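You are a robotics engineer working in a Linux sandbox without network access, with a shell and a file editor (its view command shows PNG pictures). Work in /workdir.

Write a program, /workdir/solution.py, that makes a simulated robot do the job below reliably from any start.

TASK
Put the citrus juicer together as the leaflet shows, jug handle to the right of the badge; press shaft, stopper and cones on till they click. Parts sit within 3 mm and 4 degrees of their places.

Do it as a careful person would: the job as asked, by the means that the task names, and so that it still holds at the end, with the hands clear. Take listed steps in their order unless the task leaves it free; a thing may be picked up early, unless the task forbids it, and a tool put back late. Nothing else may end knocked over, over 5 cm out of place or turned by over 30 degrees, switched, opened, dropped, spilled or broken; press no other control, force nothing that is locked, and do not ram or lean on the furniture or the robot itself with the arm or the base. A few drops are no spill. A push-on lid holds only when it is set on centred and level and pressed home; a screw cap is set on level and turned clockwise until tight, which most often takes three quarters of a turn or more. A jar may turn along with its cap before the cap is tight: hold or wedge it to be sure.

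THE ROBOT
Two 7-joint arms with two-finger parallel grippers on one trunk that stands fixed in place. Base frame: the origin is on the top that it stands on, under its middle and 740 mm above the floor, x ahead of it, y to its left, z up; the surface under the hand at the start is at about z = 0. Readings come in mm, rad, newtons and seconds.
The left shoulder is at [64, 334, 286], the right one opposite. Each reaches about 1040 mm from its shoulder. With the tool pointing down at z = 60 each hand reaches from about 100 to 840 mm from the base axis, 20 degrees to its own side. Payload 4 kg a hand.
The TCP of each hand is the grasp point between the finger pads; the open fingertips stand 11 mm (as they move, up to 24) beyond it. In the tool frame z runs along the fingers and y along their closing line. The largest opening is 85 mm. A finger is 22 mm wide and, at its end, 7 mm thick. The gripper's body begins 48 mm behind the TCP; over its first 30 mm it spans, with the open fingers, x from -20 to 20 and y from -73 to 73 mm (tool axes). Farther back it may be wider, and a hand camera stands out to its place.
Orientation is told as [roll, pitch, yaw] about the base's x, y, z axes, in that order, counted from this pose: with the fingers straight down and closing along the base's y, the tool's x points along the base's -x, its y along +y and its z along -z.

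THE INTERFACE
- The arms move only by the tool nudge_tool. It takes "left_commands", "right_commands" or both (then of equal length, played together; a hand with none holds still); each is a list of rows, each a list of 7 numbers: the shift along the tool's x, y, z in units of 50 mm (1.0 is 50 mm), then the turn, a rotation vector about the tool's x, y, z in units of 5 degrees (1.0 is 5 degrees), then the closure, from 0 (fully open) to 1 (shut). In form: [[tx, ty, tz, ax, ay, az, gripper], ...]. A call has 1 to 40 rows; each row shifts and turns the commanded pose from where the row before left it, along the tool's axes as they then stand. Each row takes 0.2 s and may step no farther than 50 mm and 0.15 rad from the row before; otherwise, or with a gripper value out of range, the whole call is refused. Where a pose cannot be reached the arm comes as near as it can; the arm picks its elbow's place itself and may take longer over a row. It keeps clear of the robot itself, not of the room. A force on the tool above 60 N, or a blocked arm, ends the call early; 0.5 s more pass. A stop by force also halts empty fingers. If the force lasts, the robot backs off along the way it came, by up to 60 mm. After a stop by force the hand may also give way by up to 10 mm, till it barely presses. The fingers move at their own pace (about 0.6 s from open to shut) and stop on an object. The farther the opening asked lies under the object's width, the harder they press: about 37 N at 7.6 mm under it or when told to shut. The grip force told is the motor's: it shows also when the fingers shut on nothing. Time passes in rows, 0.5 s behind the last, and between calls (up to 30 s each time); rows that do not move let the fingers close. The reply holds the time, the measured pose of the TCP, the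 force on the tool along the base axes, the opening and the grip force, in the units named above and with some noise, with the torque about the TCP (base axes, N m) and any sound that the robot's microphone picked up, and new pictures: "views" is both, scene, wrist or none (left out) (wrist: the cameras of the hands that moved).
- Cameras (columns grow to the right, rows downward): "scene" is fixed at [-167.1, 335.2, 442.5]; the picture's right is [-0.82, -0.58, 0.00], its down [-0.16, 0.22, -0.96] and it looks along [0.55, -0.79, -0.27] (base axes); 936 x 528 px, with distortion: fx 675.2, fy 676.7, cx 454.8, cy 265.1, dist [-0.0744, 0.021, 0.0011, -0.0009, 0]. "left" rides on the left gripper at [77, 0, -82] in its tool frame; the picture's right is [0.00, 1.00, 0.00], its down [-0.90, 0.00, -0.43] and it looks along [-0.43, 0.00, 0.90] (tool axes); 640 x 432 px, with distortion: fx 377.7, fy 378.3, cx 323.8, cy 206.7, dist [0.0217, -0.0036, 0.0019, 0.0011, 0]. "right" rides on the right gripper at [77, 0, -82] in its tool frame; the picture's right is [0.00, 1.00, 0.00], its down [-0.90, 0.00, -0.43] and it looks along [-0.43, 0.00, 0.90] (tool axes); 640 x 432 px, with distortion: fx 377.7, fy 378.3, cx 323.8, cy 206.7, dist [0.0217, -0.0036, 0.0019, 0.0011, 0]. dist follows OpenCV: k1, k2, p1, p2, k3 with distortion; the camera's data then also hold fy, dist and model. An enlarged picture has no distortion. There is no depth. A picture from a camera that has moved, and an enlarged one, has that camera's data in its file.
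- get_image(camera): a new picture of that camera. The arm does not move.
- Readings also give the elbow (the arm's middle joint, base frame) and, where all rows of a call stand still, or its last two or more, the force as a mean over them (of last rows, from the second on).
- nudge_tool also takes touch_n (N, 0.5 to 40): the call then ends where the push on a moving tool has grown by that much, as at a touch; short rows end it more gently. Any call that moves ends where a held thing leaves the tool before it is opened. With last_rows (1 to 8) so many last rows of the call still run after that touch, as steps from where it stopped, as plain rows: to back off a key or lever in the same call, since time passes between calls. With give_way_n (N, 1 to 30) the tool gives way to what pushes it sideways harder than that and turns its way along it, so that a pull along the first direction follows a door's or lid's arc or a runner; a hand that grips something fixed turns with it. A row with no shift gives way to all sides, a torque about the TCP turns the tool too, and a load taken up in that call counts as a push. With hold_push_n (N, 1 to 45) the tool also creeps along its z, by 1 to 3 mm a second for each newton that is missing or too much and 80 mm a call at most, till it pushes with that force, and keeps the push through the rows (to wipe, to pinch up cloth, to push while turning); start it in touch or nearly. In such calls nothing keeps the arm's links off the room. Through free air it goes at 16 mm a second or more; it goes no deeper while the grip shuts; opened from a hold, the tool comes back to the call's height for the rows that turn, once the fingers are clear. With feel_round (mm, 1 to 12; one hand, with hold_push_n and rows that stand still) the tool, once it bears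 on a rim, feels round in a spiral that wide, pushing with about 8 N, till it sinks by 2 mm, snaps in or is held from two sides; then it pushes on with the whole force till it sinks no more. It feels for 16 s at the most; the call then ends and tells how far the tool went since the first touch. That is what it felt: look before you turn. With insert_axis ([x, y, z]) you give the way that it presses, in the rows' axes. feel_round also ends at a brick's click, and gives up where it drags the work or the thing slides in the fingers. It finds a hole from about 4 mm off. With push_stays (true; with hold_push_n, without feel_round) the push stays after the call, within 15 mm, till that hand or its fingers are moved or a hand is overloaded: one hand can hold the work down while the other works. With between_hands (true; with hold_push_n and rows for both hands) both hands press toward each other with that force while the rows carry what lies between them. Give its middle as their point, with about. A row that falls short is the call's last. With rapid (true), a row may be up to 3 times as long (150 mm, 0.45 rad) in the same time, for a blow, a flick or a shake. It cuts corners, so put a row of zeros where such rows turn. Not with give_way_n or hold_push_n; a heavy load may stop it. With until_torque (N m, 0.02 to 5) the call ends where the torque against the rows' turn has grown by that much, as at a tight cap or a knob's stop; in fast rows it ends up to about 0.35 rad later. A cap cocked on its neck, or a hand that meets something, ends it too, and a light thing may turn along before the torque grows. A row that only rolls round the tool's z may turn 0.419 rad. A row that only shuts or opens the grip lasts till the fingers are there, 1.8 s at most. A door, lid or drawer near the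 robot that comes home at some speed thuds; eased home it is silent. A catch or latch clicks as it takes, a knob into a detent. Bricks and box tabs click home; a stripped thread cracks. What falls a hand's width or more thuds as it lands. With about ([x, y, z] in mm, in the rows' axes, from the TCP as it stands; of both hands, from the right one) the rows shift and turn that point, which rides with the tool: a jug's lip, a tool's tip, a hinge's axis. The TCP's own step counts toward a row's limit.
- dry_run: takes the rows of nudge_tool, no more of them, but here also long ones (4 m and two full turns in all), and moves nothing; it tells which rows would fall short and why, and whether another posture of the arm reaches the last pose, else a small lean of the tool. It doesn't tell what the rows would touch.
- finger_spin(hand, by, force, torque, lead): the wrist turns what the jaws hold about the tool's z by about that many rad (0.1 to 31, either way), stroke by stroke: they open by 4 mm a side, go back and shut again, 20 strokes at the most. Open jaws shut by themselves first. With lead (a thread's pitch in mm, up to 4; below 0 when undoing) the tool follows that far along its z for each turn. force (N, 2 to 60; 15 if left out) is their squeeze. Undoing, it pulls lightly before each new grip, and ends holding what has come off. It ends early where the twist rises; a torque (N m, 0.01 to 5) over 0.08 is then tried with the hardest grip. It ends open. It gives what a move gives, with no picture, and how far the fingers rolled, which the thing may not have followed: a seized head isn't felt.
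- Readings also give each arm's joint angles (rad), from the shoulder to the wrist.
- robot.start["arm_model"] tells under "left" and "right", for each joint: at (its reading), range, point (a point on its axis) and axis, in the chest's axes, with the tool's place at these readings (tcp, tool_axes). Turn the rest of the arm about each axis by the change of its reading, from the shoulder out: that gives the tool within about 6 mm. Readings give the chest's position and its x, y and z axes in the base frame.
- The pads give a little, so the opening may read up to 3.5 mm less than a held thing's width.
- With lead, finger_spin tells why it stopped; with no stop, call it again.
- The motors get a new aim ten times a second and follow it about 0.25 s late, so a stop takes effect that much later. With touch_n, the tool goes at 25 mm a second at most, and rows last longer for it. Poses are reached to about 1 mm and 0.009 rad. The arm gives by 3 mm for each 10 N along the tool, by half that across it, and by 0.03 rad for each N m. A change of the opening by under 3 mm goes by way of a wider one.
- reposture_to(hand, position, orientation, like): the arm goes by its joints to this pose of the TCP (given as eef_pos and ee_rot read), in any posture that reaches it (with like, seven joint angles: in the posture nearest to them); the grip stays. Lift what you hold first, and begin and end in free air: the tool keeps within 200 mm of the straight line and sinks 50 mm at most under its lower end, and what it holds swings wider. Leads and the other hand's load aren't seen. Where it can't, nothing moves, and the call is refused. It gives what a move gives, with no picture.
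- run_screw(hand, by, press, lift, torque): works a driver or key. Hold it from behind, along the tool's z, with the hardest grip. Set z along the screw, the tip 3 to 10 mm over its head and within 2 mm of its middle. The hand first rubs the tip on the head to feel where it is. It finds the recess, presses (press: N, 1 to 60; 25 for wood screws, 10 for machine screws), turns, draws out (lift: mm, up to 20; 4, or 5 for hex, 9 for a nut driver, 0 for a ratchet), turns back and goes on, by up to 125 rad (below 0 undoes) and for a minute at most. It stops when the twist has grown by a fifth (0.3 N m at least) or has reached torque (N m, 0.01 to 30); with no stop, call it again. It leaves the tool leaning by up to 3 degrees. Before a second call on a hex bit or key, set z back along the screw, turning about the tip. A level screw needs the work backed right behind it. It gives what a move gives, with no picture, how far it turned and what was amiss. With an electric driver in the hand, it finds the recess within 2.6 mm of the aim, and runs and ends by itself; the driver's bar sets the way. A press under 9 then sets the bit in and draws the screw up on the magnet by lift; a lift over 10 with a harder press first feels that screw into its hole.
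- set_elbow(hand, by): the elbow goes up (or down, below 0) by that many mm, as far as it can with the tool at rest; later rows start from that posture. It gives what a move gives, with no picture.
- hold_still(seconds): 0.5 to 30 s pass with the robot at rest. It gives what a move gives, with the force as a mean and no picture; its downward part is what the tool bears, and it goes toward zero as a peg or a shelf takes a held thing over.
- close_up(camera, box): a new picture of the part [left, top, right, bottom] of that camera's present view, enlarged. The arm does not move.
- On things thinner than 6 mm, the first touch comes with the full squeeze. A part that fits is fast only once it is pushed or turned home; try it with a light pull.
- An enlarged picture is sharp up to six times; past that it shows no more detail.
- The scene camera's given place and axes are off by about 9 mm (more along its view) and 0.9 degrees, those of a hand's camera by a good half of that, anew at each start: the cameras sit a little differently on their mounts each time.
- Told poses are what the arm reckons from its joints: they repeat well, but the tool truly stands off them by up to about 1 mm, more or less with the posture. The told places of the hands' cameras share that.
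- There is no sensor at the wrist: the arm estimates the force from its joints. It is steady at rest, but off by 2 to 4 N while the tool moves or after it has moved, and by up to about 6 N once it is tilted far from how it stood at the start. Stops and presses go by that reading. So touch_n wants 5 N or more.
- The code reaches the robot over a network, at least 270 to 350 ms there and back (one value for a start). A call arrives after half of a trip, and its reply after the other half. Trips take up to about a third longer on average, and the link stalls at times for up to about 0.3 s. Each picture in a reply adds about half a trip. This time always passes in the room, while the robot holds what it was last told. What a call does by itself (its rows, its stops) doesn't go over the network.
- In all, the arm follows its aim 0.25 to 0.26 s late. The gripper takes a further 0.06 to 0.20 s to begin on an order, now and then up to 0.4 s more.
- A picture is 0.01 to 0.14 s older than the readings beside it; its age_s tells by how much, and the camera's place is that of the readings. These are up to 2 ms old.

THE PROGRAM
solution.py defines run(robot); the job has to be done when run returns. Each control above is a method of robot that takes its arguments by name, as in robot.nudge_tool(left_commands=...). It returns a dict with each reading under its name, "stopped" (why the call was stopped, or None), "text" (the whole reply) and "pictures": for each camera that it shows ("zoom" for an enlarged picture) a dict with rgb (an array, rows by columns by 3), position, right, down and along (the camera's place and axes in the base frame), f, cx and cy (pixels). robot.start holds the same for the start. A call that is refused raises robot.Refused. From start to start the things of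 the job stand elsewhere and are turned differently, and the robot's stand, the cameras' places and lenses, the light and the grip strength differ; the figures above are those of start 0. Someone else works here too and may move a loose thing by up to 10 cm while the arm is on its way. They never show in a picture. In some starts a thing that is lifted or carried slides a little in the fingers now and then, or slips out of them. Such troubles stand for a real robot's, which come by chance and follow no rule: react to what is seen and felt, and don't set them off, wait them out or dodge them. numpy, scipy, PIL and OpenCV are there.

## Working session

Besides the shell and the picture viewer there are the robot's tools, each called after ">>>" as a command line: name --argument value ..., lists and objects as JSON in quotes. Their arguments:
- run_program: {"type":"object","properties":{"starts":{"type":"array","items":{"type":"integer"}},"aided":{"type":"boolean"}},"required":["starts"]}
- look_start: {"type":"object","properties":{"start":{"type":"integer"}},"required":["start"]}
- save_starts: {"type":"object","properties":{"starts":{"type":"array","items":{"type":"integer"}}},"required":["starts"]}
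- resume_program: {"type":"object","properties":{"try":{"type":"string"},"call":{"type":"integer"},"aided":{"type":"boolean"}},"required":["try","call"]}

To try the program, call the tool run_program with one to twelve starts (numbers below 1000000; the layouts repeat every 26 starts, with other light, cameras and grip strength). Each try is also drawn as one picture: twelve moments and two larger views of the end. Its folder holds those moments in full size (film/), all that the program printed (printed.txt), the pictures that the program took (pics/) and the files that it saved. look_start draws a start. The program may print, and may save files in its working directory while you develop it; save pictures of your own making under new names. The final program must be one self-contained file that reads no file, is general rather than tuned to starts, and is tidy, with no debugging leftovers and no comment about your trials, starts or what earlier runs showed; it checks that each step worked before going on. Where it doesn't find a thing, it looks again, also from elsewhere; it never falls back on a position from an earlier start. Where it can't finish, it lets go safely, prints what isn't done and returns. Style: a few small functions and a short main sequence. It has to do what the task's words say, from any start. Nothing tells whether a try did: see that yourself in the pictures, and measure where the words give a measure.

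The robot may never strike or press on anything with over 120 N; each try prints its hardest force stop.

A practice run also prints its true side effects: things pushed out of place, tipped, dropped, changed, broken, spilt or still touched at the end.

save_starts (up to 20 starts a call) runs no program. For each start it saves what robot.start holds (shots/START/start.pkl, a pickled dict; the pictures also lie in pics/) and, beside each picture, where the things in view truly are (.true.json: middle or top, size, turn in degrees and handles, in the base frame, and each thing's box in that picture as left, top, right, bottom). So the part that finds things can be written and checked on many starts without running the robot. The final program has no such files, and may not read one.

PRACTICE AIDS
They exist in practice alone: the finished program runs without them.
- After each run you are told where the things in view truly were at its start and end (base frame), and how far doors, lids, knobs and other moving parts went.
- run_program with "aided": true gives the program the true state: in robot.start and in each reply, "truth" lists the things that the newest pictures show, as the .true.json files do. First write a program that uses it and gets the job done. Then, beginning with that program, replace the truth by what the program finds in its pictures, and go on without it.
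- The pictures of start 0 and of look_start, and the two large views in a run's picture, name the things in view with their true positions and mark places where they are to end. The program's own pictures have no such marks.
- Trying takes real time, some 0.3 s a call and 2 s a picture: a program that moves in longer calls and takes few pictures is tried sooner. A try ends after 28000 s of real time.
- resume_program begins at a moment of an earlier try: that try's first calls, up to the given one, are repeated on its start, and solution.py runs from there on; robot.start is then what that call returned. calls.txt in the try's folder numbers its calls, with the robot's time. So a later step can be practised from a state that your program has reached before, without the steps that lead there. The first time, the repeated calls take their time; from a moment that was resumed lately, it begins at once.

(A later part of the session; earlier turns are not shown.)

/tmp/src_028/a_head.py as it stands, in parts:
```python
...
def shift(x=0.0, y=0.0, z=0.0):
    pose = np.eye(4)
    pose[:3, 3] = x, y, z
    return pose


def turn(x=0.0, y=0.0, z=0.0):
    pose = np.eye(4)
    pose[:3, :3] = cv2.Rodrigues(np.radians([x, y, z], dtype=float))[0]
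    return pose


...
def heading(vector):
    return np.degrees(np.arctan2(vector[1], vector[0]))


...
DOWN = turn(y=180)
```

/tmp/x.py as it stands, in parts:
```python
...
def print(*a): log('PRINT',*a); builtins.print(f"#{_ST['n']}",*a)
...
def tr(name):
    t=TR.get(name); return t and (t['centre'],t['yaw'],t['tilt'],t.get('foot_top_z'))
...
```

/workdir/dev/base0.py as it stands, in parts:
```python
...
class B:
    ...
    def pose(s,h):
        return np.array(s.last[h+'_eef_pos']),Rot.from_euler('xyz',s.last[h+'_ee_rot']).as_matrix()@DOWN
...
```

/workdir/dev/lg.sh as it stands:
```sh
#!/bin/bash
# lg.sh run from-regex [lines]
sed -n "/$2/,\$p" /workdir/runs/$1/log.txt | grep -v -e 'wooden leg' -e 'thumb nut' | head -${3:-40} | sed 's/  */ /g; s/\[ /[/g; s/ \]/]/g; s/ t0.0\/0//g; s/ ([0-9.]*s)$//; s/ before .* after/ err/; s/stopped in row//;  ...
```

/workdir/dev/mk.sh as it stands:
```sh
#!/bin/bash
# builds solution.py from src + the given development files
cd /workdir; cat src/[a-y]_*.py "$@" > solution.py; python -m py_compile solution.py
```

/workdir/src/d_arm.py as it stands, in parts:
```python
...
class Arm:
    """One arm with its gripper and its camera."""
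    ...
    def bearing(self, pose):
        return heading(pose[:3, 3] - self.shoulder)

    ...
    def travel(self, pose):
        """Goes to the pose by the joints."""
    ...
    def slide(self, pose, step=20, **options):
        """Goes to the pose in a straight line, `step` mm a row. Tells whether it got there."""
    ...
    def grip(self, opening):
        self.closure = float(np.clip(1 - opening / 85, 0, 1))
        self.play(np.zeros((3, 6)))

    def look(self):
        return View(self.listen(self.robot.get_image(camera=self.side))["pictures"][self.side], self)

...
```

```bash
cd /workdir && for r in 025_start0 026_start0 028_start0; do echo "== $r"; sed -n '/^def _run(robot)/,$p' runs/$r/solution.py;  grep -e '#' -e TRUTH runs/$r/log.txt | sed 's/  */ /g' | cut -c1-130 | head -14; done; grep -B6 -A12 'heard: pop' runs/024_start0/log.txt | grep -e '#' -e '>' | sed 's/  */ /g' | cut -c1-150
```

```text
== 025_start0
def _run(robot):
    a=Arm(robot,'right')
    p=a.pose.copy(); p[:3,3]=(315,-660.4,147+26.7)
    a.grip(54); a.slide(p,step=3); a.grip(0)
    for i in range(6):
        a.slide(shift(z=1)@a.aim,step=.3); a.look()
        print(a.pose[:3,3],a.force,a.snaps,a.pops,tr('small reamer cone'),tr('drive shaft'))
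 #1 t622 nud r [314.6, -660.1, 224.7] [ -0.1 0. 120.4] F [2.4, 2.2, -1.9] w 54.2 0.0 
 #2 t627 nud r [314.8, -661.1, 173.5] [ -0.1 -0.1 120.4] F [0.9, 0.9, -1.7] w 54.2 0.2 
 #3 t629 nud r [315.0, -661.2, 173.9] [ -0.1 0. 120.4] F [1.1, 0.7, -0.1] w 40.9 36.4 
 #4 t630 nud r [315.0, -661.3, 175.4] [ -0.1 0. 120.4] F [3.2, 0.5, 1.2] w 40.9 37.2 
 #6 t632 nud r [314.8, -661.2, 175.4] [ -0.1 0. 120.4] F [2.5, -0.3, 1.5] w 40.9 36.1 
 #8 t635 nud r [314.8, -661.0, 176.1] [ -0.1 0. 120.4] F [1.9, 0.6, -1.4] w 40.9 36.4 
 #10 t637 nud r [314.8, -661.2, 177.5] [ -0.1 0. 120.4] F [3.6, 0.8, -2.4] w 40.9 35.8 
 #12 t639 nud r [314.8, -661.3, 178.4] [ -0.1 0. 120.4] F [2.8, 1.4, -3.0] w 40.9 36.8 
 #14 t641 nud r [314.6, -661.1, 179.6] [ -0.1 0. 120.4] F [0.0, 0.1, -3.7] w 40.9 36.5 
== 026_start0
def _run(robot):
    a=Arm(robot,'right'); a.closure=1.0
    p0=a.pose.copy(); R=turn(z=-a.bearing(p0))
    a.play([np.array([0,0,1.,0,0,0])]*12)
    for i in range(18):
        a.play([np.array([0,0,.5,0,0,0])]+[np.zeros(6)]*2)
        d=moved(R,a.pose[:3,3]-p0[:3,3])
        print(round(p0[2,3]-12.5-i*.5,1),d[:2],a.pose[2,3],moved(R,a.force),a.snaps,a.pops)
 #1 t614 nud r [314.5, -660.1, 213.0] [ -0.1 0.1 120.4] F [1.5, 0.4, -1.5] w 0.0 28.5 
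 #2 t616 nud r [314.5, -660.2, 212.4] [ -0.1 0.1 120.4] F [1.2, -1.2, 0.8] w 0.0 29.1 
 #3 t617 nud r [314.5, -660.2, 212.4] [ -0.2 0.1 120.4] F [1.3, -0.3, 1.1] w 0.0 29.1 
 #4 t619 nud r [314.6, -660.3, 211.9] [ -0.2 0.1 120.4] F [2.7, 0.4, 1.3] w 0.0 28.3 
 #5 t620 nud r [314.5, -660.3, 211.9] [ -0.2 0.1 120.4] F [2.6, 0.6, 0.8] w 0.0 28.9 
 #6 t622 nud r [314.6, -660.3, 211.4] [ -0.1 0.1 120.4] F [2.8, 1.2, 1.7] w 0.0 29.3 
 #7 t623 nud r [314.6, -660.1, 210.8] [ -0.2 0.1 120.4] F [1.4, 0.6, 0.7] w 0.0 28.9 ['heard: snap']
 #8 t624 nud r [314.7, -660.1, 210.7] [ -0.2 0.1 120.4] F [1.2, 1.8, 3.4] w 0.0 29.0 
 #9 t626 nud r [314.7, -660.1, 210.7] [ -0.2 0.1 120.4] F [1.3, 1.6, 4.2] w 0.0 29.0 
 #10 t627 nud r [314.9, -660.4, 210.4] [ -0.2 0.2 120.4] F [1.3, 0.6, 3.7] w 0.0 29.1 ['heard: pop']
 #11 t629 nud r [314.9, -660.4, 210.4] [ -0.2 0.2 120.4] F [1.4, 0.4, 3.7] w 0.0 29.4 
 #12 t630 nud r [315.2, -661.2, 210.3] [ -0.2 0.3 120.4] F [2.2, 1.4, 7.5] w 0.0 27.2 
 #13 t632 nud r [315.1, -661.0, 210.3] [ -0.2 0.3 120.4] F [1.9, 0.8, 7.8] w 0.0 26.7 
 #14 t633 nud r [315.1, -661.0, 210.3] [ -0.2 0.3 120.4] F [1.4, 1.1, 8.1] w 0.0 27.0 
== 028_start0
def _run(robot):
    a=Arm(robot,'right')
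    p=a.pose.copy(); p[:3,3]=(315,-660.2,147+26.7)
    a.grip(54); a.slide(p,step=3); a.grip(0)
    def rep(x):
        a.look(); print(x,a.force,a.snaps,a.pops,*[tr(k)[0::2] for k in('small reamer cone','drive shaft','juice jug')])
    piv=p@shift(z=17)
    for ang in(1.5,3,4.5,6):
        a.slide(piv@turn(x=ang)@inv(piv)@p,step=.3); rep(ang)
        if a.pops: break
    a.slide(shift(z=2)@p,step=.3); rep('back')
    for z in(5,12):
        a.slide(shift(z=z)@p,step=.5); rep(z)
 #1 t622 nud r [314.6, -660.1, 224.7] [ -0.1 0. 120.4] F [2.4, 2.2, -1.9] w 54.2 0.0 
 #2 t627 nud r [314.2, -660.5, 173.8] [ -0.1 -0.1 120.4] F [2.2, 0.4, -0.9] w 54.2 0.1 
 #3 t629 nud r [314.4, -660.6, 174.2] [ -0.1 0. 120.4] F [1.8, 0.7, 0.1] w 40.9 36.5 
 #4 t630 nud r [313.9, -661.0, 174.5] [ -1.1 -0.1 120.4] F [1.4, 0.8, 0.6] w 40.9 36.4 
 #6 t632 nud r [312.9, -662.0, 174.5] [ -1.9 -0.1 120.4] F [-2.8, -1.2, 1.1] w 40.9 36.4 
 #8 t634 nud r [311.2, -663.0, 174.5] [ -3.1 -0.2 120.3] F [-2.9, -0.9, 3.4] w 40.9 37.4 
 #10 t638 nud r [312.1, -662.8, 174.9] [ -5.5 0.3 120.1] F [-7.9, -1.4, 5.1] w 40.9 37.2 
 TRUTH moved pulp wiper [314.0, -661.0, 138.0] 90.0 -> [318.0, -659.0, 138.0] 90.0 0
 TRUTH moved small reamer cone [313.0, -662.0, 167.0] 106.0 -> [319.0, -658.0, 167.0] 106.0 2
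 #12 t641 nud r [317.9, -658.9, 175.0] [ -1.6 0.5 120.2] F [-0.6, 0.9, -0.6] w 40.9 36.5 
 #14 t644 nud r [316.2, -659.4, 178.0] [ -1. -0.2 120.6] F [3.7, 1.3, -3.5] w 40.9 36.9 
 TRUTH moved juice jug [316.0, -666.0, 98.0] -89.0 -> [314.0, -667.0, 106.0] -89.0 3
 TRUTH moved fine juice sieve [317.0, -659.0, 134.0] -2.0 -> [315.0, -660.0, 141.0] -2.0 3
 TRUTH moved pulp strainer [317.0, -660.0, 145.0] 74.0 -> [316.0, -660.0, 152.0] 74.0 3
```

```bash
cd /workdir && grep '#' runs/032_start3/log.txt | sed 's/  */ /g' | cut -c1-100 | sed -n '23,25p;33,39p;50,53p'; cat > dev/e7.py <<'E'
def _run(robot):
    a=Arm(robot,'right'); p=a.pose.copy(); p[:3,3]=(211,-245.7,147+4.5+22.1)
    def rep(x):
        a.look(); builtins.print(x,a.pose[:3,3],a.force,a.snaps,a.pops,*[tr(k)[0::2] for k in('small reamer cone','drive shaft','juice jug')])
    a.grip(54); a.slide(p,step=3); a.grip(0); rep('grip')
    a.slide(shift(z=5)@p,step=.5); rep('up')
    for z in (3,1.5,.3,-1,-2.2,-4,-7,-10):
        a.slide(shift(z=z)@p,step=.5); rep(z)
        if a.snaps: break
    a.grip(54); rep('open')
    a.slide(shift(z=50)@p,step=5); rep('away')
E
cat dev/dbg.py dev/e7.py >/tmp/x.py; dev/mk.sh /tmp/x.py
```

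```text
 #23 t199 nud l [212.6, 126.8, 190.3] [ 0. 0.3 37.1] F [-1.0, 1.4, 4.4] w 0.0 30.2 
 #24 t200 nud l [212.9, 126.7, 190.1] [ 0. 0.3 37.1] F [-0.7, 1.7, 4.5] w 0.0 29.7 
 #25 t201 nud l [210.8, 129.7, 215.4] [-0.2 0.2 37.1] F [-0.3, 0.5, 0.7] w 0.0 30.1 ['heard: pop']
 #33 t212 nud l [211.2, 129.4, 191.0] [ 0.1 0.1 37. ] F [-0.4, 0.7, -0.1] w 0.0 30.2 
 #34 t213 nud l [211.3, 129.3, 191.2] [ 0. 0.1 37. ] F [-0.2, 0.2, 0.0] w 0.0 29.9 
 #35 t214 nud l [211.4, 129.2, 190.2] [ 0. 0.1 37. ] F [0.0, 0.6, 0.6] w 0.0 30.2 
 #36 t215 nud l [211.3, 129.2, 190.2] [ 0. 0.1 37. ] F [-0.5, 0.8, 0.6] w 0.0 29.9 
 #37 t216 nud l [211.4, 129.2, 190.2] [ 0. 0.1 37. ] F [-0.3, 1.0, 0.8] w 0.0 30.5 
 #38 t217 nud l [211.5, 129.0, 190.3] [ 0. 0.1 37. ] F [0.1, 1.5, 3.7] w 0.0 29.9 ['heard: snap']
 #39 t218 nud l [211.1, 129.4, 215.5] [-0.1 0.1 37. ] F [0.5, 0.2, -0.1] w 0.0 30.2 
 #50 t232 nud l [211.3, 128.8, 190.2] [ 0. 0.1 37. ] F [0.0, 1.3, 3.6] w 0.0 30.3 
 #51 t233 nud l [211.3, 128.8, 190.2] [ 0. 0.1 37. ] F [0.0, 1.1, 3.5] w 0.0 30.0 
 #52 t234 nud l [210.9, 129.9, 189.8] [ 0. 0.1 37. ] F [-1.2, 0.4, 3.1] w 0.0 30.4 ['heard: pop']
 #53 t235 nud l [210.5, 129.9, 215.0] [ 0. 0.1 37. ] F [1.1, -0.9, -0.2] w 0.0 29.9 ['heard: snap']
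```

>>> resume_program --try "029_start21" --call 381 --aided true

```text
start 21: the program ran to its end; ended at 935 s after 28 calls; force stops 0; side effects: none; picture: runs/040_start21/film.png
truly, at the start (base frame, mm): juicer base middle [210.0, -245.0, 35.0], turned -40.0 degrees; juice jug middle [319.0, -437.0, 35.0], turned 119.0 degrees; fine juice sieve middle [92.0, -117.0, 14.0], turned 150.0 degrees; pulp strainer middle [233.0, 229.0, 17.0], turned -109.0 degrees; pulp wiper middle [344.0, -111.0, 8.0], turned 114.0 degrees; dust cover middle [492.0, -251.0, 37.0], turned -70.0 degrees; drive shaft middle [260.0, 6.0, 52.0], turned 95.0 degrees; spout stopper middle [359.0, -303.0, 11.0], turned 101.0 degrees; small reamer cone middle [113.0, 132.0, 20.0], turned 78.0 degrees; large reamer cone middle [599.0, -342.0, 27.0], turned 94.0 degrees; juicer leaflet middle [487.0, 49.0, 133.0], turned -45.0 degrees
truly, at the end (base frame, mm): juicer base middle [210.0, -245.0, 35.0], turned -40.0 degrees; juice jug middle [215.0, -249.0, 97.0], turned -41.0 degrees; fine juice sieve middle [211.0, -246.0, 133.0], turned -144.0 degrees; pulp strainer middle [210.0, -246.0, 144.0], turned -165.0 degrees; pulp wiper middle [211.0, -245.0, 138.0], turned 140.0 degrees; dust cover middle [492.0, -251.0, 37.0], turned -70.0 degrees; drive shaft middle [211.0, -244.0, 114.0], turned 97.0 degrees; spout stopper middle [152.0, -195.0, 127.0], turned 174.0 degrees; small reamer cone middle [211.0, -244.0, 167.0], turned 45.0 degrees; large reamer cone middle [599.0, -342.0, 27.0], turned 94.0 degrees; juicer leaflet middle [487.0, 49.0, 133.0], turned -45.0 degrees
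grip [ 211.3 -246.   174.1] [-0.8 -0.6  1.3] 0 0 ([210.0, -245.0, 167.0], 0) ([210.0, -245.0, 114.0], 0) ([215.0, -249.0, 97.0], 0)
up [ 211.3 -246.1  177.5] [-0.1  0.1 -2.9] 0 0 ([210.0, -245.0, 171.0], 0) ([210.0, -245.0, 118.0], 0) ([215.0, -249.0, 99.0], 0)
3 [ 211.  -246.3  175.6] [ 0.1  0.6 -1.9] 0 0 ([209.0, -246.0, 169.0], 0) ([210.0, -245.0, 116.0], 0) ([215.0, -249.0, 97.0], 0)
1.5 [ 211.  -246.3  175.5] [ 0.1  0.4 -0.2] 0 0 ([209.0, -246.0, 169.0], 0) ([210.0, -245.0, 116.0], 0) ([215.0, -249.0, 97.0], 0)
0.3 [ 211.3 -246.1  175. ] [-0.5  0.2  2.5] 0 0 ([210.0, -245.0, 168.0], 0) ([210.0, -245.0, 115.0], 0) ([215.0, -249.0, 97.0], 0)
-1 [ 211.3 -245.9  174. ] [-0.5  0.2  2.9] 0 0 ([210.0, -245.0, 167.0], 0) ([210.0, -245.0, 114.0], 0) ([215.0, -249.0, 97.0], 0)
-2.2 [ 211.5 -245.8  173.9] [-0.6 -0.2  5.8] 0 0 ([210.0, -245.0, 167.0], 0) ([210.0, -245.0, 114.0], 0) ([215.0, -249.0, 97.0], 0)
-4 [ 212.  -244.9  173.7] [ 0.3 -0.4 11.3] 0 0 ([210.0, -245.0, 167.0], 0) ([210.0, -245.0, 114.0], 0) ([215.0, -249.0, 97.0], 0)
-7 [ 213.  -245.5  172.2] [-0.3 -0.8 16. ] 0 0 ([211.0, -245.0, 167.0], 1) ([211.0, -245.0, 114.0], 1) ([215.0, -249.0, 97.0], 0)
-10 [ 213.4 -245.4  172.1] [-1.5 -1.  23. ] 0 0 ([212.0, -245.0, 167.0], 1) ([211.0, -245.0, 114.0], 1) ([215.0, -249.0, 97.0], 0)
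open [ 213.5 -245.3  172.4] [-0.5  0.4 -0.2] 0 0 ([211.0, -244.0, 167.0], 0) ([211.0, -244.0, 114.0], 0) ([215.0, -249.0, 97.0], 0)
away [ 211.2 -246.   223.5] [-0.1  0.3 -2. ] 0 0 ([211.0, -244.0, 167.0], 0) ([211.0, -244.0, 114.0], 0) ([215.0, -249.0, 97.0], 0)
#26 BAD ['cone 427.7 0 0', 'cover 321.6 0 0']
```

```bash
cd /workdir && for r in 034 035 036 037 038; do echo "== $r"; head -c 600 runs/${r}_start3/printed.txt; done;  sed -n '/^def _run(robot)/,$p' runs/037_start3/solution.py; grep '#' runs/038_start3/log.txt | sed 's/  */ /g' | cut -c1-100 | sed -n '8,20p'; cat dev/e6.py; head -c 2500 runs/039_start3/printed.txt
```

```text
== 034
#16 l arc jump [0.7 0.3 0.9] range [1.5 0.5] F 3.6 1 0
#31 l arc jump [0.6 0.8 1.1] range [0.7 0.8] F 3.5 0 0
#46 l arc jump [0.8 0.5 0.8] range [1.2 0.7] F 4.1 0 0
#61 l arc jump [0.7 0.3 1. ] range [1.3 0.6] F 4.0 0 0
#76 l arc jump [0.9 0.6 1.1] range [1.1 0.6] F 3.3 0 0
#91 l arc jump [0.7 0.3 0.8] range [1.1 0.5] F 2.9 0 0
#106 l line jump [0.5 0.3 1.1] range [0.6 0.3] F 2.0 0 0
#121 l line jump [0.2 0.2 1.3] range [0.4 0.2] F 5.0 0 0
#136 l line jump [0.2 0.2 0.8] range [0.5 0.2] F 3.1 0 0
#151 l line jump [0.3 0.  0.9] range [0.6 0.1] F 4.5 0 0
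#166 l line jump [0.3 0.2 0.7] range [0.4 == 035
#16 l 90 [0.3 0.2] 4.4 0 1
#16 BAD ['stopper 2.7 0 0', 'cone 465.6 0 0']
== 036
l90:4.4 l90:4.2P #31 BAD ['stopper 2.7 0 0', 'cone 465.6 0 0']
== 037
#1 CRASH TypeError("unsupported operand type(s) for *: 'NoneType' and 'int'")
#1 BAD ['stopper 2.7 0 0', 'cone 465.6 0 0']
== 038
#17 ['heard: pop'] None
#20 BAD ['stopper 2.7 0 0', 'cone 465.6 0 0']
def _run(robot):
    arm,eye=Arm(robot,'left'),Arm(robot,'right')
    arm.closure=1.0; arm.play([np.array([0,0,-25,0,0,0])]); arm.aim=arm.pose
    A=shift(211.2,129.2,183); sight=MOUNT[:3,3]+280*np.array([-0.31,0,0.95])
    eye.travel(eye.aloft(60,10)); eye.travel(A@turn(z=eye.bearing(A)-25)@DOWN@turn(y=-60)@shift(*-sight))
    box=Shape(Turned('grey',[(0,0),(25,0),(25,55),(0,55)]))
    def shot(tag):
        v=eye.zoom(box,shift(211.2,129.2,150),3); log('SHOT',tag,v.n,arm.pose[:3,3],arm.force,arm.pops+eye.pops)
    for dy in (3,-3,0):
        C=shift(211.2,129.2,210.8); b=arm.bearing(C)
        on=C@turn(z=b+90)@DOWN@shift(0,dy); arm.travel(shift(z=15)@on)
        for d in np.arange(-3,4.1,.5):
            arm.slide(shift(z=-d)@on,step=1)
            if d>-1.6 and (d%1==0 or arm.pops): shot(f'{dy} {d}')
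            if arm.pops: break
        arm.slide(shift(z=25)@on,step=30); shot('up')
        if arm.pops: break
 #8 t684 nud l [208.2, 128.0, 212.0] [ 0.1 -0.2 111.7] F [0.6, -0.7, 0.6] w 0.0 31.9 
 #9 t685 nud l [208.2, 128.1, 212.2] [ 0.1 -0.2 111.7] F [0.5, -0.6, 0.7] w 0.0 32.7 
 #11 t687 nud l [208.0, 127.8, 211.1] [ 0.1 -0.2 111.7] F [-0.7, -0.2, 1.5] w 0.0 32.3 
 #12 t688 nud l [208.0, 127.8, 211.1] [ 0.1 -0.2 111.7] F [-0.5, -0.5, 1.4] w 0.0 32.1 
 #14 t689 nud l [208.1, 127.7, 211.1] [ 0.1 -0.2 111.7] F [-0.8, -0.5, 3.1] w 0.0 32.2 
 #15 t690 nud l [208.1, 127.7, 211.1] [ 0.1 -0.2 111.7] F [-0.4, -0.5, 3.3] w 0.0 31.9 
 #17 t691 nud l [208.4, 127.3, 210.8] [ 0.1 -0.1 111.7] F [-0.4, -0.6, 5.4] w 0.0 32.0 ['heard: pop'
 #19 t693 nud l [208.3, 127.6, 236.3] [ 0.1 0. 112.3] F [0.0, -0.1, 0.3] w 0.0 32.1 
def _run(robot):
    arm=Arm(robot,'left'); arm.closure=1.0; arm.play([np.array([0,0,-25,0,0,0])]); arm.aim=arm.pose
    C=shift(211.2,129.2,230); b=arm.bearing(C); on=C@turn(z=b+90)@DOWN; pivot=shift(*arm.shoulder)@turn(z=b)
    for mode,tw in (('line',0),('line',.4),('arc',.4),('side',0)):
        arm.travel(shift(z=15)@on); arm.slide(on,step=1); P=[]
        for i,d in enumerate(np.r_[0:2.5:.2,2.2:-.1:-.2]):
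            p={'arc':pivot@turn(y=np.degrees(d/arm.distance(on)))@inv(pivot)@on,'line':shift(z=-d)@on,'side':on@shift(d)}[mode]
            arm.slide(p@turn(z=tw*(-1)**i),step=1)
            P.append(np.r_[moved(turn(z=-b),(arm.pose-on)[:3,3]),turn_of(inv(on)@arm.pose)[[0,2]],arm.force[2]])
        print(mode,tw)
        for n,r in zip('r t z pitch yaw F'.split(),np.array(P).T): builtins.print(n,*np.round(r*10).astype(int))
#1 ['heard: pop'] None
#28 line 0
r -1 -1 -1 -1 0 0 0 0 0 0 1 1 1 1 1 1 1 -1 -1 -2 -2 -2 1 1 1
t 1 1 1 1 1 1 1 1 1 0 1 1 1 1 1 1 1 2 2 1 1 1 1 1 1
z -1 -1 -1 -1 -13 -12 -12 -12 -12 -22 -21 -21 -21 -21 -21 -21 -21 -12 -13 -13 -13 -13 0 -1 -1
pitch 3 3 3 3 3 3 3 3 3 2 3 3 3 3 3 3 3 3 3 3 3 3 3 3 3
yaw -3 -3 -3 -3 -3 -3 -3 -3 -3 -3 -3 -3 -3 -3 -3 -3 -3 -3 -3 -3 -3 -3 -3 -3 -3
F 6 7 6 11 8 16 14 19 21 6 5 1 2 1 0 0 4 6 7 5 2 0 -2 -1 -2
#55 line 0.4
r -1 -1 -1 -1 0 0 0 0 0 0 -1 -1 -1 0 0 1 1 1 1 -1 0 0 0 -1 -3
t -2 -2 -2 -2 -1 -1 -1 -1 -1 -1 -2 -1 -1 -1 -1 -1 -1 -1 -1 -1 -1 -1 -1 -2 -2
z 1 0 0 0 -12 -12 -12 -13 -13 -13 -24 -23 -23 -24 -24 -16 -17 -17 -17 -5 -6 -6 -6 0 -3
pitch 3 3 3 3 2 3 3 3 3 3 2 3 3 3 3 3 3 3 3 3 3 3 3 3 3
yaw 3 -2 3 -3 3 -2 3 -2 3 -2 3 -2 4 -2 3 -2 3 -2 4 -2 3 -2 3 -2 4
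F 6 5 4 12 2 6 2 7 18 10 9 -2 0 2 17 4 6 -4 -2 2 19 10 11 6 5
#82 arc 0.4
r -5 -5 -5 -2 0 -1 1 0 0 0 -4 -3 -1 -2 -2 -2 -3 -2 -1 -3 -3 -2 -2 -2 -2
t 2 2 2 1 1 1 1 1 1 1 2 1 1 1 1 1 -2 -1 0 0 1 1 0 0 0
z 3 3 2 -5 -4 -4 -17 -17 -18 -18 -18 -25 -23 -24 -24 -24 -11 -12 -12 -12 -2 -3 -3 -3 -4
pitch -1 -1 -1 -2 -1 -1 -1 -1 -1 -1 -6 -6 -6 -6 -6 -6 -6 -6 -1 -1 -1 -1 -1 -1 -1
yaw 4 -2 4 -2 4 -2 4 -2 4 -2 3 -2 3 -2 3 -2 3 -3 3 -2 3 -2 3 -2 3
F -2 5 8 8 4 12 18 12 13 18 14 12 -2 1 5 17 3 9 -1 -8 0 9 18 13 18
#109 side 0
r 1 1 2 2 0 0 0 0 0 -4 -4 -4 -4 -4 -4 -4 -4 -1 -1 -1 -1 -1 3 2 2
t -1 -1 -1 -1 -12 -11 -11 -11 -11 -19 -18 -18 -18 -18 -18 -18 -18 -11 -12 -12 -12 -12 -1 -2 -2
z 2 2 2 2 2 2 2 2 2 -2 -1 -1 -1 -1 -1 -1 -1 1 0 0 0 0 0 0 0
pitch -1 -1 -1 -1 -1 -1 -1 -1 -1 -1 -1 -1 -1 -1 -1 -1 -1 -1 -1 -1 -1 -1 -1 -1 -1
yaw 3 3 3 3 3 3 3 3 3 3 3 3 3 3 3 3 3 3 3 3 3 3 3 3 3
F 9 11 13 12 0 2 2 6 4 4 2 1 -2 -4 -1 0 1 0 9 7 5 2 4 4 2
#109 BAD ['stopper 2.7 0 0', 'cone 465.6 0 0']
```

```bash
cd /workdir && cat > dev/e7.py <<'E'
def _run(robot):
    arm=Arm(robot,'left'); rng=np.random.default_rng(1); P=builtins.print
    arm.slide(shift(z=20)@arm.aim); arm.grip(0)
    C=shift(211.,129.2,210.9); b=arm.bearing(C); on=C@turn(z=b+137)@DOWN
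    arm.travel(shift(z=15)@on); arm.slide(shift(z=3)@on,step=3)
    for d in np.arange(-1,4,.2):
        arm.slide(shift(z=-d)@on); s=f'{d:.1f}:{arm.pose[2,3]}/{arm.force[2]}'+'S'*arm.snaps+'P'*arm.pops
        arm.slide(shift(z=3)@on); P(s+f'/{arm.force[2]}'+'L'*arm.pops,end=' ')
        if arm.snaps: break
    P()
    for e in np.repeat(np.arange(0,2,.3),6):
        if arm.pops: break
        o=shift(*rng.normal(0,.4,2))@on@turn(z=rng.uniform(-20,20)); arm.slide(shift(z=6)@o); arm.slide(shift(z=3)@o)
        arm.slide(shift(z=-d-e)@o); s=f'{e:.1f}:{arm.force[2]}'+'P'*arm.pops
        arm.slide(shift(z=3)@o); P(s+'L'*arm.pops,end=' ')
E
cat dev/dbg.py dev/e7.py >/tmp/x.py; dev/mk.sh /tmp/x.py
```

```text
(no output)
```

>>> resume_program --try "029_start3" --call 273 --aided true

```text
start 3: the program ran to its end; ended at 753 s after 98 calls; force stops 0; side effects: none; picture: runs/041_start3/film.png
truly, at the start (base frame, mm): juicer base middle [212.0, 129.0, 35.0], turned -156.0 degrees; juice jug middle [133.0, -121.0, 35.0], turned 91.0 degrees; fine juice sieve middle [216.0, 422.0, 14.0], turned 79.0 degrees; pulp strainer middle [394.0, 302.0, 17.0], turned -89.0 degrees; pulp wiper middle [375.0, 150.0, 8.0], turned 58.0 degrees; dust cover middle [337.0, -71.0, 37.0], turned -56.0 degrees; drive shaft middle [341.0, 409.0, 52.0], turned 33.0 degrees; spout stopper middle [288.0, 307.0, 11.0], turned -158.0 degrees; small reamer cone middle [542.0, 373.0, 20.0], turned 149.0 degrees; large reamer cone middle [464.0, -233.0, 27.0], turned 18.0 degrees; press spindle middle [275.0, 585.0, 31.0], turned -90.0 degrees; juicer leaflet middle [579.0, 90.0, 133.0], turned -90.0 degrees; three-armed plate middle [377.0, 735.0, 9.0],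 turned -90.0 degrees; spindle holder middle [275.0, 585.0, 15.0], turned -90.0 degrees; wooden leg middle [250.0, 670.0, 30.0], turned -90.0 degrees; pasta press leaflet middle [579.0, 920.0, 133.0], turned -90.0 degrees
truly, at the end (base frame, mm): juicer base middle [212.0, 129.0, 35.0], turned -156.0 degrees; juice jug middle [207.0, 127.0, 97.0], turned -154.0 degrees; fine juice sieve middle [213.0, 129.0, 133.0], turned -128.0 degrees; pulp strainer middle [213.0, 129.0, 144.0], turned 130.0 degrees; pulp wiper middle [212.0, 130.0, 138.0], turned -156.0 degrees; dust cover middle [337.0, -71.0, 37.0], turned -56.0 degrees; drive shaft middle [212.0, 129.0, 114.0], turned -94.0 degrees; spout stopper middle [282.0, 163.0, 127.0], turned 34.0 degrees; small reamer cone middle [212.0, 129.0, 167.0], turned -17.0 degrees; large reamer cone middle [464.0, -233.0, 27.0], turned 18.0 degrees; juicer leaflet middle [579.0, 90.0, 133.0], turned -90.0 degrees
-1.0:211.7/1.4/2.0 -0.8:211.7/1.6/0.5 -0.6:211.6/0.5/0.8 -0.4:211.6/1.0/1.3 -0.2:211.6/1.1/1.2 -0.0:211.2/5.3SS/0.0 
0.0:0.1 0.0:1.1 0.0:1.7 0.0:0.1 0.0:0.4 0.0:3.3 0.3:-0.3 0.3:1.4 0.3:0.9 0.3:0.6 0.3:1.1 0.3:2.0 0.6:2.6 0.6:1.2 0.6:2.5 0.6:0.9 0.6:3.4 0.6:1.8 0.9:3.8 #96 ['heard: pop'] None
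0.9:4.1L #96 BAD ['stopper 2.7 0 0', 'cone 465.6 0 0']
```

```bash
cd /workdir && grep '#' runs/041_start3/log.txt | sed 's/  */ /g' | cut -c1-120 | sed -n '4,17p;88,97p'
```

```text
 #4 t656 nud l [211.3, 129.4, 213.8] [ 0. 0.1 83.7] F [1.4, -0.7, 0.7] w 0.0 31.8 
 #5 t657 nud l [211.4, 129.3, 211.7] [ 0. 0.1 83.8] F [1.0, -0.9, 1.4] w 0.0 32.0 
 #6 t658 nud l [211.1, 129.4, 214.0] [ 0. 0.1 83.8] F [-0.6, -0.4, 2.0] w 0.0 31.8 
 #7 t659 nud l [211.2, 129.2, 211.7] [ 0. 0.1 83.8] F [0.2, -1.0, 1.6] w 0.0 32.1 
 #8 t660 nud l [211.3, 129.2, 214.1] [ 0. 0.1 83.8] F [1.0, 0.1, 0.5] w 0.0 32.4 
 #9 t661 nud l [211.2, 129.1, 211.6] [ 0. 0.1 83.8] F [0.3, 0.2, 0.5] w 0.0 31.8 
 #10 t662 nud l [211.5, 129.3, 213.9] [ 0. 0.1 83.8] F [0.8, 0.2, 0.8] w 0.0 32.2 
 #11 t663 nud l [211.3, 129.2, 211.6] [ 0. 0.1 83.8] F [0.4, -0.2, 1.0] w 0.0 31.9 
 #12 t664 nud l [211.2, 129.2, 214.0] [ 0. 0.1 83.8] F [-0.2, 0.4, 1.3] w 0.0 31.9 
 #13 t665 nud l [211.3, 129.0, 211.6] [ 0. 0.1 83.8] F [0.4, -0.3, 1.1] w 0.0 32.7 
 #14 t666 nud l [211.2, 129.3, 213.7] [ 0. 0.1 83.8] F [0.7, -0.5, 1.2] w 0.0 32.2 
 #15 t667 nud l [211.5, 128.7, 211.2] [-0.1 0.1 83.8] F [-0.6, 0.6, 5.3] w 0.0 31.7 ['heard: snap, snap']
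 #16 t668 nud l [211.1, 129.4, 214.3] [ 0. 0.1 83.8] F [0.5, -0.8, 0.0] w 0.0 32.3 
 #17 t670 nud l [210.9, 129.6, 216.7] [ 0.1 0. 98.3] F [0.8, -1.2, 1.2] w 0.0 32.1 
 #88 t744 nud l [210.9, 128.8, 213.8] [ 0.1 -0.1 71.8] F [-0.5, 0.2, -0.2] w 0.0 32.0 
 #89 t745 nud l [211.0, 129.5, 217.0] [ 0.1 -0.1 69.8] F [-0.4, -0.3, -1.3] w 0.0 31.8 
 #90 t746 nud l [210.9, 129.2, 213.2] [ 0.2 -0.1 69.8] F [0.1, -0.4, 0.2] w 0.0 32.3 
 #91 t747 nud l [211.3, 128.9, 210.8] [ 0.1 -0.1 69.8] F [0.0, 0.3, 3.8] w 0.0 29.6 
 #92 t748 nud l [211.0, 129.3, 214.0] [ 0.1 -0.1 69.8] F [0.8, -0.3, 0.3] w 0.0 31.8 
 #93 t750 nud l [210.9, 128.9, 217.1] [ 0. 0.1 84.9] F [1.3, -0.7, 0.7] w 0.0 32.2 
 #94 t750 nud l [211.1, 128.8, 214.2] [ 0.1 0.1 84.8] F [1.5, 0.1, 0.6] w 0.0 32.0 
 #95 t751 nud l [211.6, 128.3, 210.6] [ 0. 0.1 84.8] F [-0.1, -0.9, 4.1] w 0.0 32.4 
 #96 t752 nud l [211.2, 129.4, 213.5] [ 0. 0.1 84.8] F [0.8, -0.2, 0.2] w 0.0 31.9 ['heard: pop']
```

```bash
cd /workdir && cat > dev/e7.py <<'E'
def _run(robot):
    arm=Arm(robot,'left'); P=builtins.print
    arm.slide(shift(z=20)@arm.aim); arm.grip(0)
    C=shift(211.,129.2,210.9); b=arm.bearing(C); on=C@turn(z=b+137)@DOWN
    def shove():
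        arm.travel(shift(z=15)@on@shift(-30)); arm.slide(shift(z=-14)@on@shift(-30),step=5); p=arm.pops
        for x in np.arange(-28,-17,1.05):
            arm.slide(shift(z=-14)@on@shift(x)); P(f'{x:.0f}',(on[:3,:3].T@arm.force),end=' ')
            if arm.pops>p: break
        arm.slide(shift(z=-14)@on@shift(-30)); arm.slide(shift(z=15)@on@shift(-30)); P('shoved',arm.snaps,arm.pops)
    shove()
    arm.travel(shift(z=15)@on); arm.slide(shift(z=3)@on,step=3); s0=arm.snaps
    for d in np.arange(-1.4,4,.2):
        arm.slide(shift(z=-d)@on); s=f'{d:.1f}:{arm.pose[2,3]}/{arm.force[2]}'
        arm.slide(shift(z=3)@on); P(s,end=' ')
        if arm.snaps>s0: break
    P('pressed',arm.snaps,arm.pops); arm.slide(shift(z=15)@on)
    shove()
    arm.travel(shift(z=15)@on); arm.grip(54); g=shift(z=-37.3)@on; arm.slide(g,step=3); arm.grip(0); s0=arm.snaps
    for d in np.arange(0,40,4):
        arm.slide(shift(z=-d)@g,step=1); P(arm.force[2],end=' ')
        if arm.snaps>s0 or arm.force[2]>48: break
    P('hard',arm.snaps,arm.pops)
E
cat dev/dbg.py dev/e7.py >/tmp/x.py; dev/mk.sh /tmp/x.py
```

```text
(no output)
```

>>> resume_program --try "029_start3" --call 273 --aided true

```text
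start 3: the program ran to its end; ended at 767 s after 101 calls; force stops 1, the hardest at 62 N; side effects: cj small is still touched; picture: runs/042_start3/film.png
truly, at the start (base frame, mm): juicer base middle [212.0, 129.0, 35.0], turned -156.0 degrees; juice jug middle [133.0, -121.0, 35.0], turned 91.0 degrees; fine juice sieve middle [216.0, 422.0, 14.0], turned 79.0 degrees; pulp strainer middle [394.0, 302.0, 17.0], turned -89.0 degrees; pulp wiper middle [375.0, 150.0, 8.0], turned 58.0 degrees; dust cover middle [337.0, -71.0, 37.0], turned -56.0 degrees; drive shaft middle [341.0, 409.0, 52.0], turned 33.0 degrees; spout stopper middle [288.0, 307.0, 11.0], turned -158.0 degrees; small reamer cone middle [542.0, 373.0, 20.0], turned 149.0 degrees; large reamer cone middle [464.0, -233.0, 27.0], turned 18.0 degrees; press spindle middle [275.0, 585.0, 31.0], turned -90.0 degrees; juicer leaflet middle [579.0, 90.0, 133.0], turned -90.0 degrees; three-armed plate middle [377.0, 735.0, 9.0], turned -90.0 degrees; spindle holder middle [275.0, 585.0, 15.0], turned -90.0 degrees; wooden leg middle [250.0, 670.0, 30.0], turned -90.0 degrees; pasta press leaflet middle [579.0, 920.0, 133.0], turned -90.0 degrees
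truly, at the end (base frame, mm): juicer base middle [212.0, 129.0, 35.0], turned -156.0 degrees; juice jug middle [207.0, 125.0, 97.0], turned -155.0 degrees; fine juice sieve middle [213.0, 127.0, 133.0], turned -129.0 degrees; pulp strainer middle [213.0, 127.0, 144.0], turned 129.0 degrees; pulp wiper middle [213.0, 127.0, 138.0], turned -155.0 degrees; dust cover middle [337.0, -71.0, 37.0], turned -56.0 degrees; drive shaft middle [212.0, 127.0, 114.0], turned -95.0 degrees; spout stopper middle [282.0, 160.0, 127.0], turned 33.0 degrees; small reamer cone middle [213.0, 126.0, 167.0], turned -18.0 degrees; large reamer cone middle [464.0, -233.0, 27.0], turned 18.0 degrees; juicer leaflet middle [579.0, 90.0, 133.0], turned -90.0 degrees
-28 [ 0.7 -0.7 -0.5] -27 [ 0.6  0.1 -0.6] -26 [ 0.9 -0.1 -1. ] -25 [-0.5 -1.3 -1.6] -24 [ 0.2 -0.1 -1.2] -23 [-0.5 -0.5 -1.2] -22 [-0.7 -0.3 -1.2] -21 [-0.6 -0.  -3.3] -20 [-0.9 -0.8 -0.5] -19 [-1.9 -0.2 -2.4] -17 [-3.3 -0.  -2.9] shoved 1 0
-1.4:212.4/1.3 -1.2:212.1/0.5 -1.0:212.1/-0.2 -0.8:211.8/2.7 -0.6:211.7/0.8 -0.4:211.9/1.6 -0.2:211.8/1.5 -0.0:211.6/3.2 0.2:211.5/2.2 0.4:210.5/0.9 0.6:210.5/1.8 0.8:210.4/2.0 1.0:210.5/1.4 1.2:210.5/2.6 1.4:210.3/3.8 1.6:210.4/3.4 1.8:210.4/3.3 2.0:210.3/3.0 2.2:210.2/4.9 2.4:210.4/5.7 2.6:210.3/6.1 2.8:210.2/6.5 3.0:210.2/7.0 3.2:210.5/5.7 3.4:210.2/7.7 3.6:210.2/7.9 3.8:210.2/7.8 pressed 1 0
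-28 [-0.1 -0.6 -1.2] -27 [-0.1  0.2 -0.2] -26 [ 0.   1.1 -0.6] -25 [ 0.4  0.9 -0.6] -24 [ 0.2  0.1 -0.9] -23 [-1.2  0.5 -0.2] -22 [-0.7  0.1 -0.4] -21 [-1.3 -0.3 -1.5] -20 [-2.3 -0.8 -0.7] -19 [-2.9 -0.5 -4. ] -17 [-3.1  0.2 -4.4] shoved 1 0
1.6 9.7 19.3 28.0 4.8 57.4 hard 1 0
#99 BAD ['cone 3.2 0 1', 'cone 465.6 0 0']
```

```bash
cd /workdir && grep -e '#' runs/042_start3/log.txt | sed 's/  */ /g' | cut -c1-160 | sed -n '3,20p;84,99p'; grep -c heard runs/042_start3/log.txt
```

```text
 #3 t655 rep l [214.5, 159.3, 225.3] [ 0.1 0.1 84.2] F [1.4, -0.7, 0.1] w 0.0 32.0 
 #4 t657 nud l [214.7, 158.8, 196.6] [ 0.1 0.1 84.2] F [0.1, -0.8, 1.5] w 0.0 31.5 
 #5 t658 nud l [214.1, 157.4, 196.9] [ 0.1 0.1 84.2] F [0.6, -0.8, 0.5] w 0.0 32.3 
 #6 t659 nud l [213.6, 156.0, 196.6] [ 0.1 0.1 84.2] F [-0.2, -0.6, 0.6] w 0.0 32.6 
 #7 t660 nud l [214.1, 155.4, 196.7] [ 0.1 0.1 84.2] F [0.0, -0.9, 1.0] w 0.0 31.9 
 #8 t660 nud l [213.4, 154.1, 196.5] [ 0.1 0.1 84.2] F [1.3, 0.4, 1.6] w 0.0 31.8 
 #9 t662 nud l [214.1, 153.3, 196.6] [ 0.1 0.1 84.2] F [0.1, -0.2, 1.2] w 0.0 31.5 
 #10 t662 nud l [213.2, 152.1, 197.0] [ 0.1 0.1 84.2] F [0.5, 0.4, 1.2] w 0.0 32.3 
 #11 t664 nud l [213.7, 151.2, 197.3] [ 0.1 0.1 84.2] F [0.4, 0.7, 1.2] w 0.0 31.7 
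 #12 t664 nud l [213.1, 149.9, 197.6] [ 0.1 0.1 84.2] F [0.1, 0.6, 3.3] w 0.0 32.0 
 #13 t665 nud l [213.1, 149.1, 197.3] [ 0.1 0.1 84.2] F [0.9, 0.8, 0.5] w 0.0 32.3 ['heard: snap']
 #14 t666 nud l [212.6, 147.9, 197.6] [ 0. 0. 83.8] F [0.4, 1.9, 2.4] w 0.0 30.0 
 #15 t667 nud l [212.6, 146.7, 197.6] [ 0. 0. 83.8] F [0.4, 3.3, 2.9] w 0.0 29.7 
 #16 t668 nud l [214.2, 159.0, 196.7] [ 0.1 0.2 83.8] F [1.4, 0.3, 0.2] w 0.0 31.7 
 #17 t670 nud l [213.8, 159.2, 225.8] [ 0. 0.2 83.8] F [0.8, -0.9, 1.1] w 0.0 32.7 
 #18 t671 rep l [210.9, 128.6, 226.1] [ 0.1 0. 83.7] F [0.9, -0.6, 1.0] w 0.0 32.5 
 #19 t673 nud l [210.7, 129.0, 213.8] [ 0.1 0.1 83.8] F [0.5, -1.1, 0.4] w 0.0 32.3 
 #20 t674 nud l [211.0, 128.8, 212.4] [ 0.1 0.1 83.8] F [0.9, -0.3, 1.3] w 0.0 31.8 
 #84 t738 nud l [213.6, 149.9, 196.7] [ 0. 0.1 83.8] F [0.4, 1.3, 1.5] w 0.0 32.2 
 #85 t739 nud l [213.3, 148.8, 197.5] [ 0. 0. 83.8] F [1.0, 2.2, 0.7] w 0.0 30.2 
 #86 t740 nud l [212.8, 148.1, 197.6] [ 0. 0. 83.9] F [0.8, 2.8, 4.0] w 0.0 30.0 
 #87 t741 nud l [212.8, 147.4, 197.7] [ 0. 0. 83.8] F [0.1, 3.1, 4.4] w 0.0 29.7 
 #88 t742 nud l [214.0, 158.9, 196.4] [ 0.1 0.1 83.8] F [0.4, 0.1, 1.0] w 0.0 32.5 
 #89 t743 nud l [213.6, 159.1, 226.1] [ 0. 0.2 83.8] F [0.6, -0.5, 0.5] w 0.0 32.0 
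 #90 t744 rep l [210.8, 129.3, 225.6] [ 0.1 0. 83.7] F [-0.6, 1.2, 0.8] w 0.0 32.1 
 #91 t746 nud l [211.0, 129.6, 225.7] [ 0.1 0.1 83.8] F [0.0, 0.4, 0.0] w 54.1 0.0 
 #92 t751 nud l [210.9, 129.2, 173.4] [ 0.1 0.1 83.8] F [0.4, -0.4, 0.4] w 54.1 0.0 
 #93 t752 nud l [211.0, 129.2, 173.9] [ 0. 0.1 83.8] F [0.1, 0.1, 1.7] w 41.1 39.9 
 #94 t753 nud l [211.1, 129.2, 173.9] [ 0. 0.1 83.8] F [0.3, 0.1, 1.6] w 41.1 39.8 
 #95 t755 nud l [211.7, 128.8, 172.6] [ 0.1 0.1 83.8] F [0.3, 1.5, 9.7] w 41.1 39.8 
 #96 t757 nud l [211.9, 128.6, 172.4] [ 0. 0.2 83.8] F [-1.2, 1.6, 19.3] w 41.1 40.2 
 #97 t759 nud l [211.9, 128.3, 172.3] [ 0. 0.1 83.8] F [-1.1, 3.3, 28.0] w 41.1 39.9 
 #98 t762 nud l [212.3, 127.6, 172.6] [ 0.1 -0.1 83.8] F [-0.3, 2.5, 4.8] w 41.1 39.3 ['stops so far: 1, the hardest at 62 N', 'stopped in row 14 (left hand): t
 #99 t767 nud l [212.3, 127.6, 171.9] [-0.1 0.4 83.7] F [-3.5, 8.3, 57.4] w 41.1 39.0 ['stops so far: 1, the hardest at 62 N']
1
```

```bash
cd /workdir && tail -12 runs/042_start3/calls.txt; cat > dev/e7.py <<'E'
def _run(robot):
    a=Arm(robot,'left'); a.closure=1.0; p=a.pose.copy()
    def rep(x):
        a.look(); builtins.print(x,a.pose[2,3],a.force,a.snaps,a.pops,*[tr(k)[0][2] for k in('small reamer cone','drive shaft','juice jug','juicer base')])
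    for z in (0,2,4,6,8,11,14):
        a.slide(shift(z=z)@p,step=.5); rep(z)
E
cat dev/dbg.py dev/e7.py >/tmp/x.py; dev/mk.sh /tmp/x.py
```

```text
363 741.6 s nudge_tool
364 742.8 s nudge_tool
365 744.1 s reposture_to
366 746.2 s nudge_tool
367 750.6 s nudge_tool
368 752.2 s nudge_tool
369 753.3 s nudge_tool
370 755.1 s nudge_tool
371 756.9 s nudge_tool
372 758.6 s nudge_tool
373 762.2 s nudge_tool
374 767.0 s nudge_tool
```

>>> resume_program --try "042_start3" --call 368 --aided true

```text
start 3: the program ran to its end; ended at 769 s after 16 calls; force stops 0; side effects: cj small is still touched; picture: runs/043_start3/film.png
truly, at the start (base frame, mm): juicer base middle [212.0, 129.0, 35.0], turned -156.0 degrees; juice jug middle [133.0, -121.0, 35.0], turned 91.0 degrees; fine juice sieve middle [216.0, 422.0, 14.0], turned 79.0 degrees; pulp strainer middle [394.0, 302.0, 17.0], turned -89.0 degrees; pulp wiper middle [375.0, 150.0, 8.0], turned 58.0 degrees; dust cover middle [337.0, -71.0, 37.0], turned -56.0 degrees; drive shaft middle [341.0, 409.0, 52.0], turned 33.0 degrees; spout stopper middle [288.0, 307.0, 11.0], turned -158.0 degrees; small reamer cone middle [542.0, 373.0, 20.0], turned 149.0 degrees; large reamer cone middle [464.0, -233.0, 27.0], turned 18.0 degrees; press spindle middle [275.0, 585.0, 31.0], turned -90.0 degrees; juicer leaflet middle [579.0, 90.0, 133.0], turned -90.0 degrees; three-armed plate middle [377.0, 735.0, 9.0], turned -90.0 degrees; spindle holder middle [275.0, 585.0, 15.0], turned -90.0 degrees; wooden leg middle [250.0, 670.0, 30.0], turned -90.0 degrees; pasta press leaflet middle [579.0, 920.0, 133.0], turned -90.0 degrees
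truly, at the end (base frame, mm): juicer base middle [212.0, 129.0, 35.0], turned -156.0 degrees; juice jug middle [206.0, 125.0, 109.0], turned -155.0 degrees; fine juice sieve middle [212.0, 128.0, 145.0], turned -129.0 degrees; pulp strainer middle [212.0, 127.0, 156.0], turned 129.0 degrees; pulp wiper middle [211.0, 127.0, 150.0], turned -154.0 degrees; dust cover middle [337.0, -71.0, 37.0], turned -56.0 degrees; drive shaft middle [211.0, 129.0, 128.0], turned -94.0 degrees; spout stopper middle [281.0, 159.0, 140.0], turned 33.0 degrees; small reamer cone middle [211.0, 128.0, 181.0], turned -18.0 degrees; large reamer cone middle [464.0, -233.0, 27.0], turned 18.0 degrees; juicer leaflet middle [579.0, 90.0, 133.0], turned -90.0 degrees
0 174.2 [0.4 0.1 1.6] 0 0 168.0 115.0 97.0 35.0
2 174.7 [ 0.5  0.  -0.1] 0 0 169.0 116.0 97.0 35.0
4 177.3 [-0.5  0.1 -1.1] 0 0 172.0 119.0 99.0 35.0
6 178.5 [-0.3  0.3 -2.7] 0 0 173.0 120.0 101.0 35.0
8 181.2 [ 0.7 -0.3 -2.6] 0 0 175.0 122.0 103.0 35.0
11 183.3 [-0.2 -1.1 -2.6] 0 0 178.0 125.0 106.0 35.0
14 186.8 [-0.8 -0.7 -3.7] 0 0 181.0 128.0 109.0 35.0
#14 BAD ['shaft 14.0 0 1', 'jug 12.1 1 1']
```

```bash
cd /workdir && grep -n -e 'heard' -e '> add_part' runs/029_start4/log.txt | sed 's/  */ /g' | cut -c1-110; dev/lg.sh 029_start3 '> add_part small' 8 | cut -c1-120; cat > dev/e7.py <<'E'
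def _run(robot):
    arms=[Arm(robot,s) for s in('left','right')]; B=tr('juicer base')[0]
    a=min(arms,key=lambda a:norm(a.pose[:2,3]-B[:2])); c=tr('small reamer cone'); cone=c and c[0][2]>100
    p=shift(B[0]-.4,B[1],173.6 if cone else 176)@turn(z=heading(a.pose[:,1])-90)@DOWN
    if norm((p-a.pose)[:2,3])<2: p[:2,3]=a.pose[:2,3]
    a.travel(shift(z=52)@p); a.grip(54 if cone else 24); a.slide(p,step=3); a.grip(0)
    def rep(x):
        a.look(); builtins.print(x,a.pose[2,3],a.force,a.snaps,a.pops,*[tr(k)[0][2] for k in('drive shaft','juice jug','juicer base')])
    for z in (0,2,4,6,8,11,14):
        a.slide(shift(z=z)@p,step=.5); rep(z)
E
cat dev/dbg.py dev/e7.py >/tmp/x.py; dev/mk.sh /tmp/x.py
```

```text
73: > add_part drive shaft
123: #74 t175 nud r [336.9, -177.9, 189.5] [ 0.1 0.2 161.3] F [0.4, -0.3, 4.4] w 0.0 23.2 ['heard: snap']
126: > add_part juice jug
177: > add_part spout stopper
229: #144 t343 nud r [331.5, -254.1, 161.7] [ 0.2 0.1 -93.5] F [0.5, 0.1, 0.9] w 0.0 26.8 ['heard: snap']
232: > add_part fine juice sieve
258: > add_part fine juice sieve
299: > add_part pulp strainer
351: > add_part pulp strainer
403: > add_part pulp strainer
443: > add_part pulp wiper
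488: > add_part small reamer cone
539: #342 t773 nud r [336.8, -177.6, 210.1] [ 0.1 -0.1 -78.1] F [-1.0, 0.8, 3.7] w 0.0 23.5 ['heard: snap']
542: > add_part large reamer cone
589: #378 t847 nud r [336.5, -176.8, 226.8] [ -0.2 0.1 -93. ] F [-0.5, 0.6, 0.3] w 0.0 26.6 ['heard: snap']
592: > add_part dust cover
 > add_part small reamer cone
 plan left tilt 0 r 486 stopover None
 > sight_seat small reamer cone left
 #245 t589 rep r [380.1, -325.4, 430.5] [-0.1 0.2 -179.1] F [-0.2, -0.7, 1.3] w 84.7 0.1 
 #246 t594 rep l [211.7, 129.3, 210.1] [-0.2 -0.1 89.3] F [0.8, -0.1, 0.2] w 85.3 0.1 ['POSTURE [0.92, -0.0, 0.0, 2.21, 
 fit v247 juicer base [210.8 129.6 0.] d [0.2 -0.3 0.] [0. 0. 0.] sup 0.84 e 0.82 err [-1.2 0.6 0.] y0.3
 fit v248 drive shaft [211. 128.9 62.] d [0.1 0.7 0.] [0. 0. 0.] sup 0.89 e 0.77 err [-1. -0.1 0.]
 > pick small reamer cone left
```

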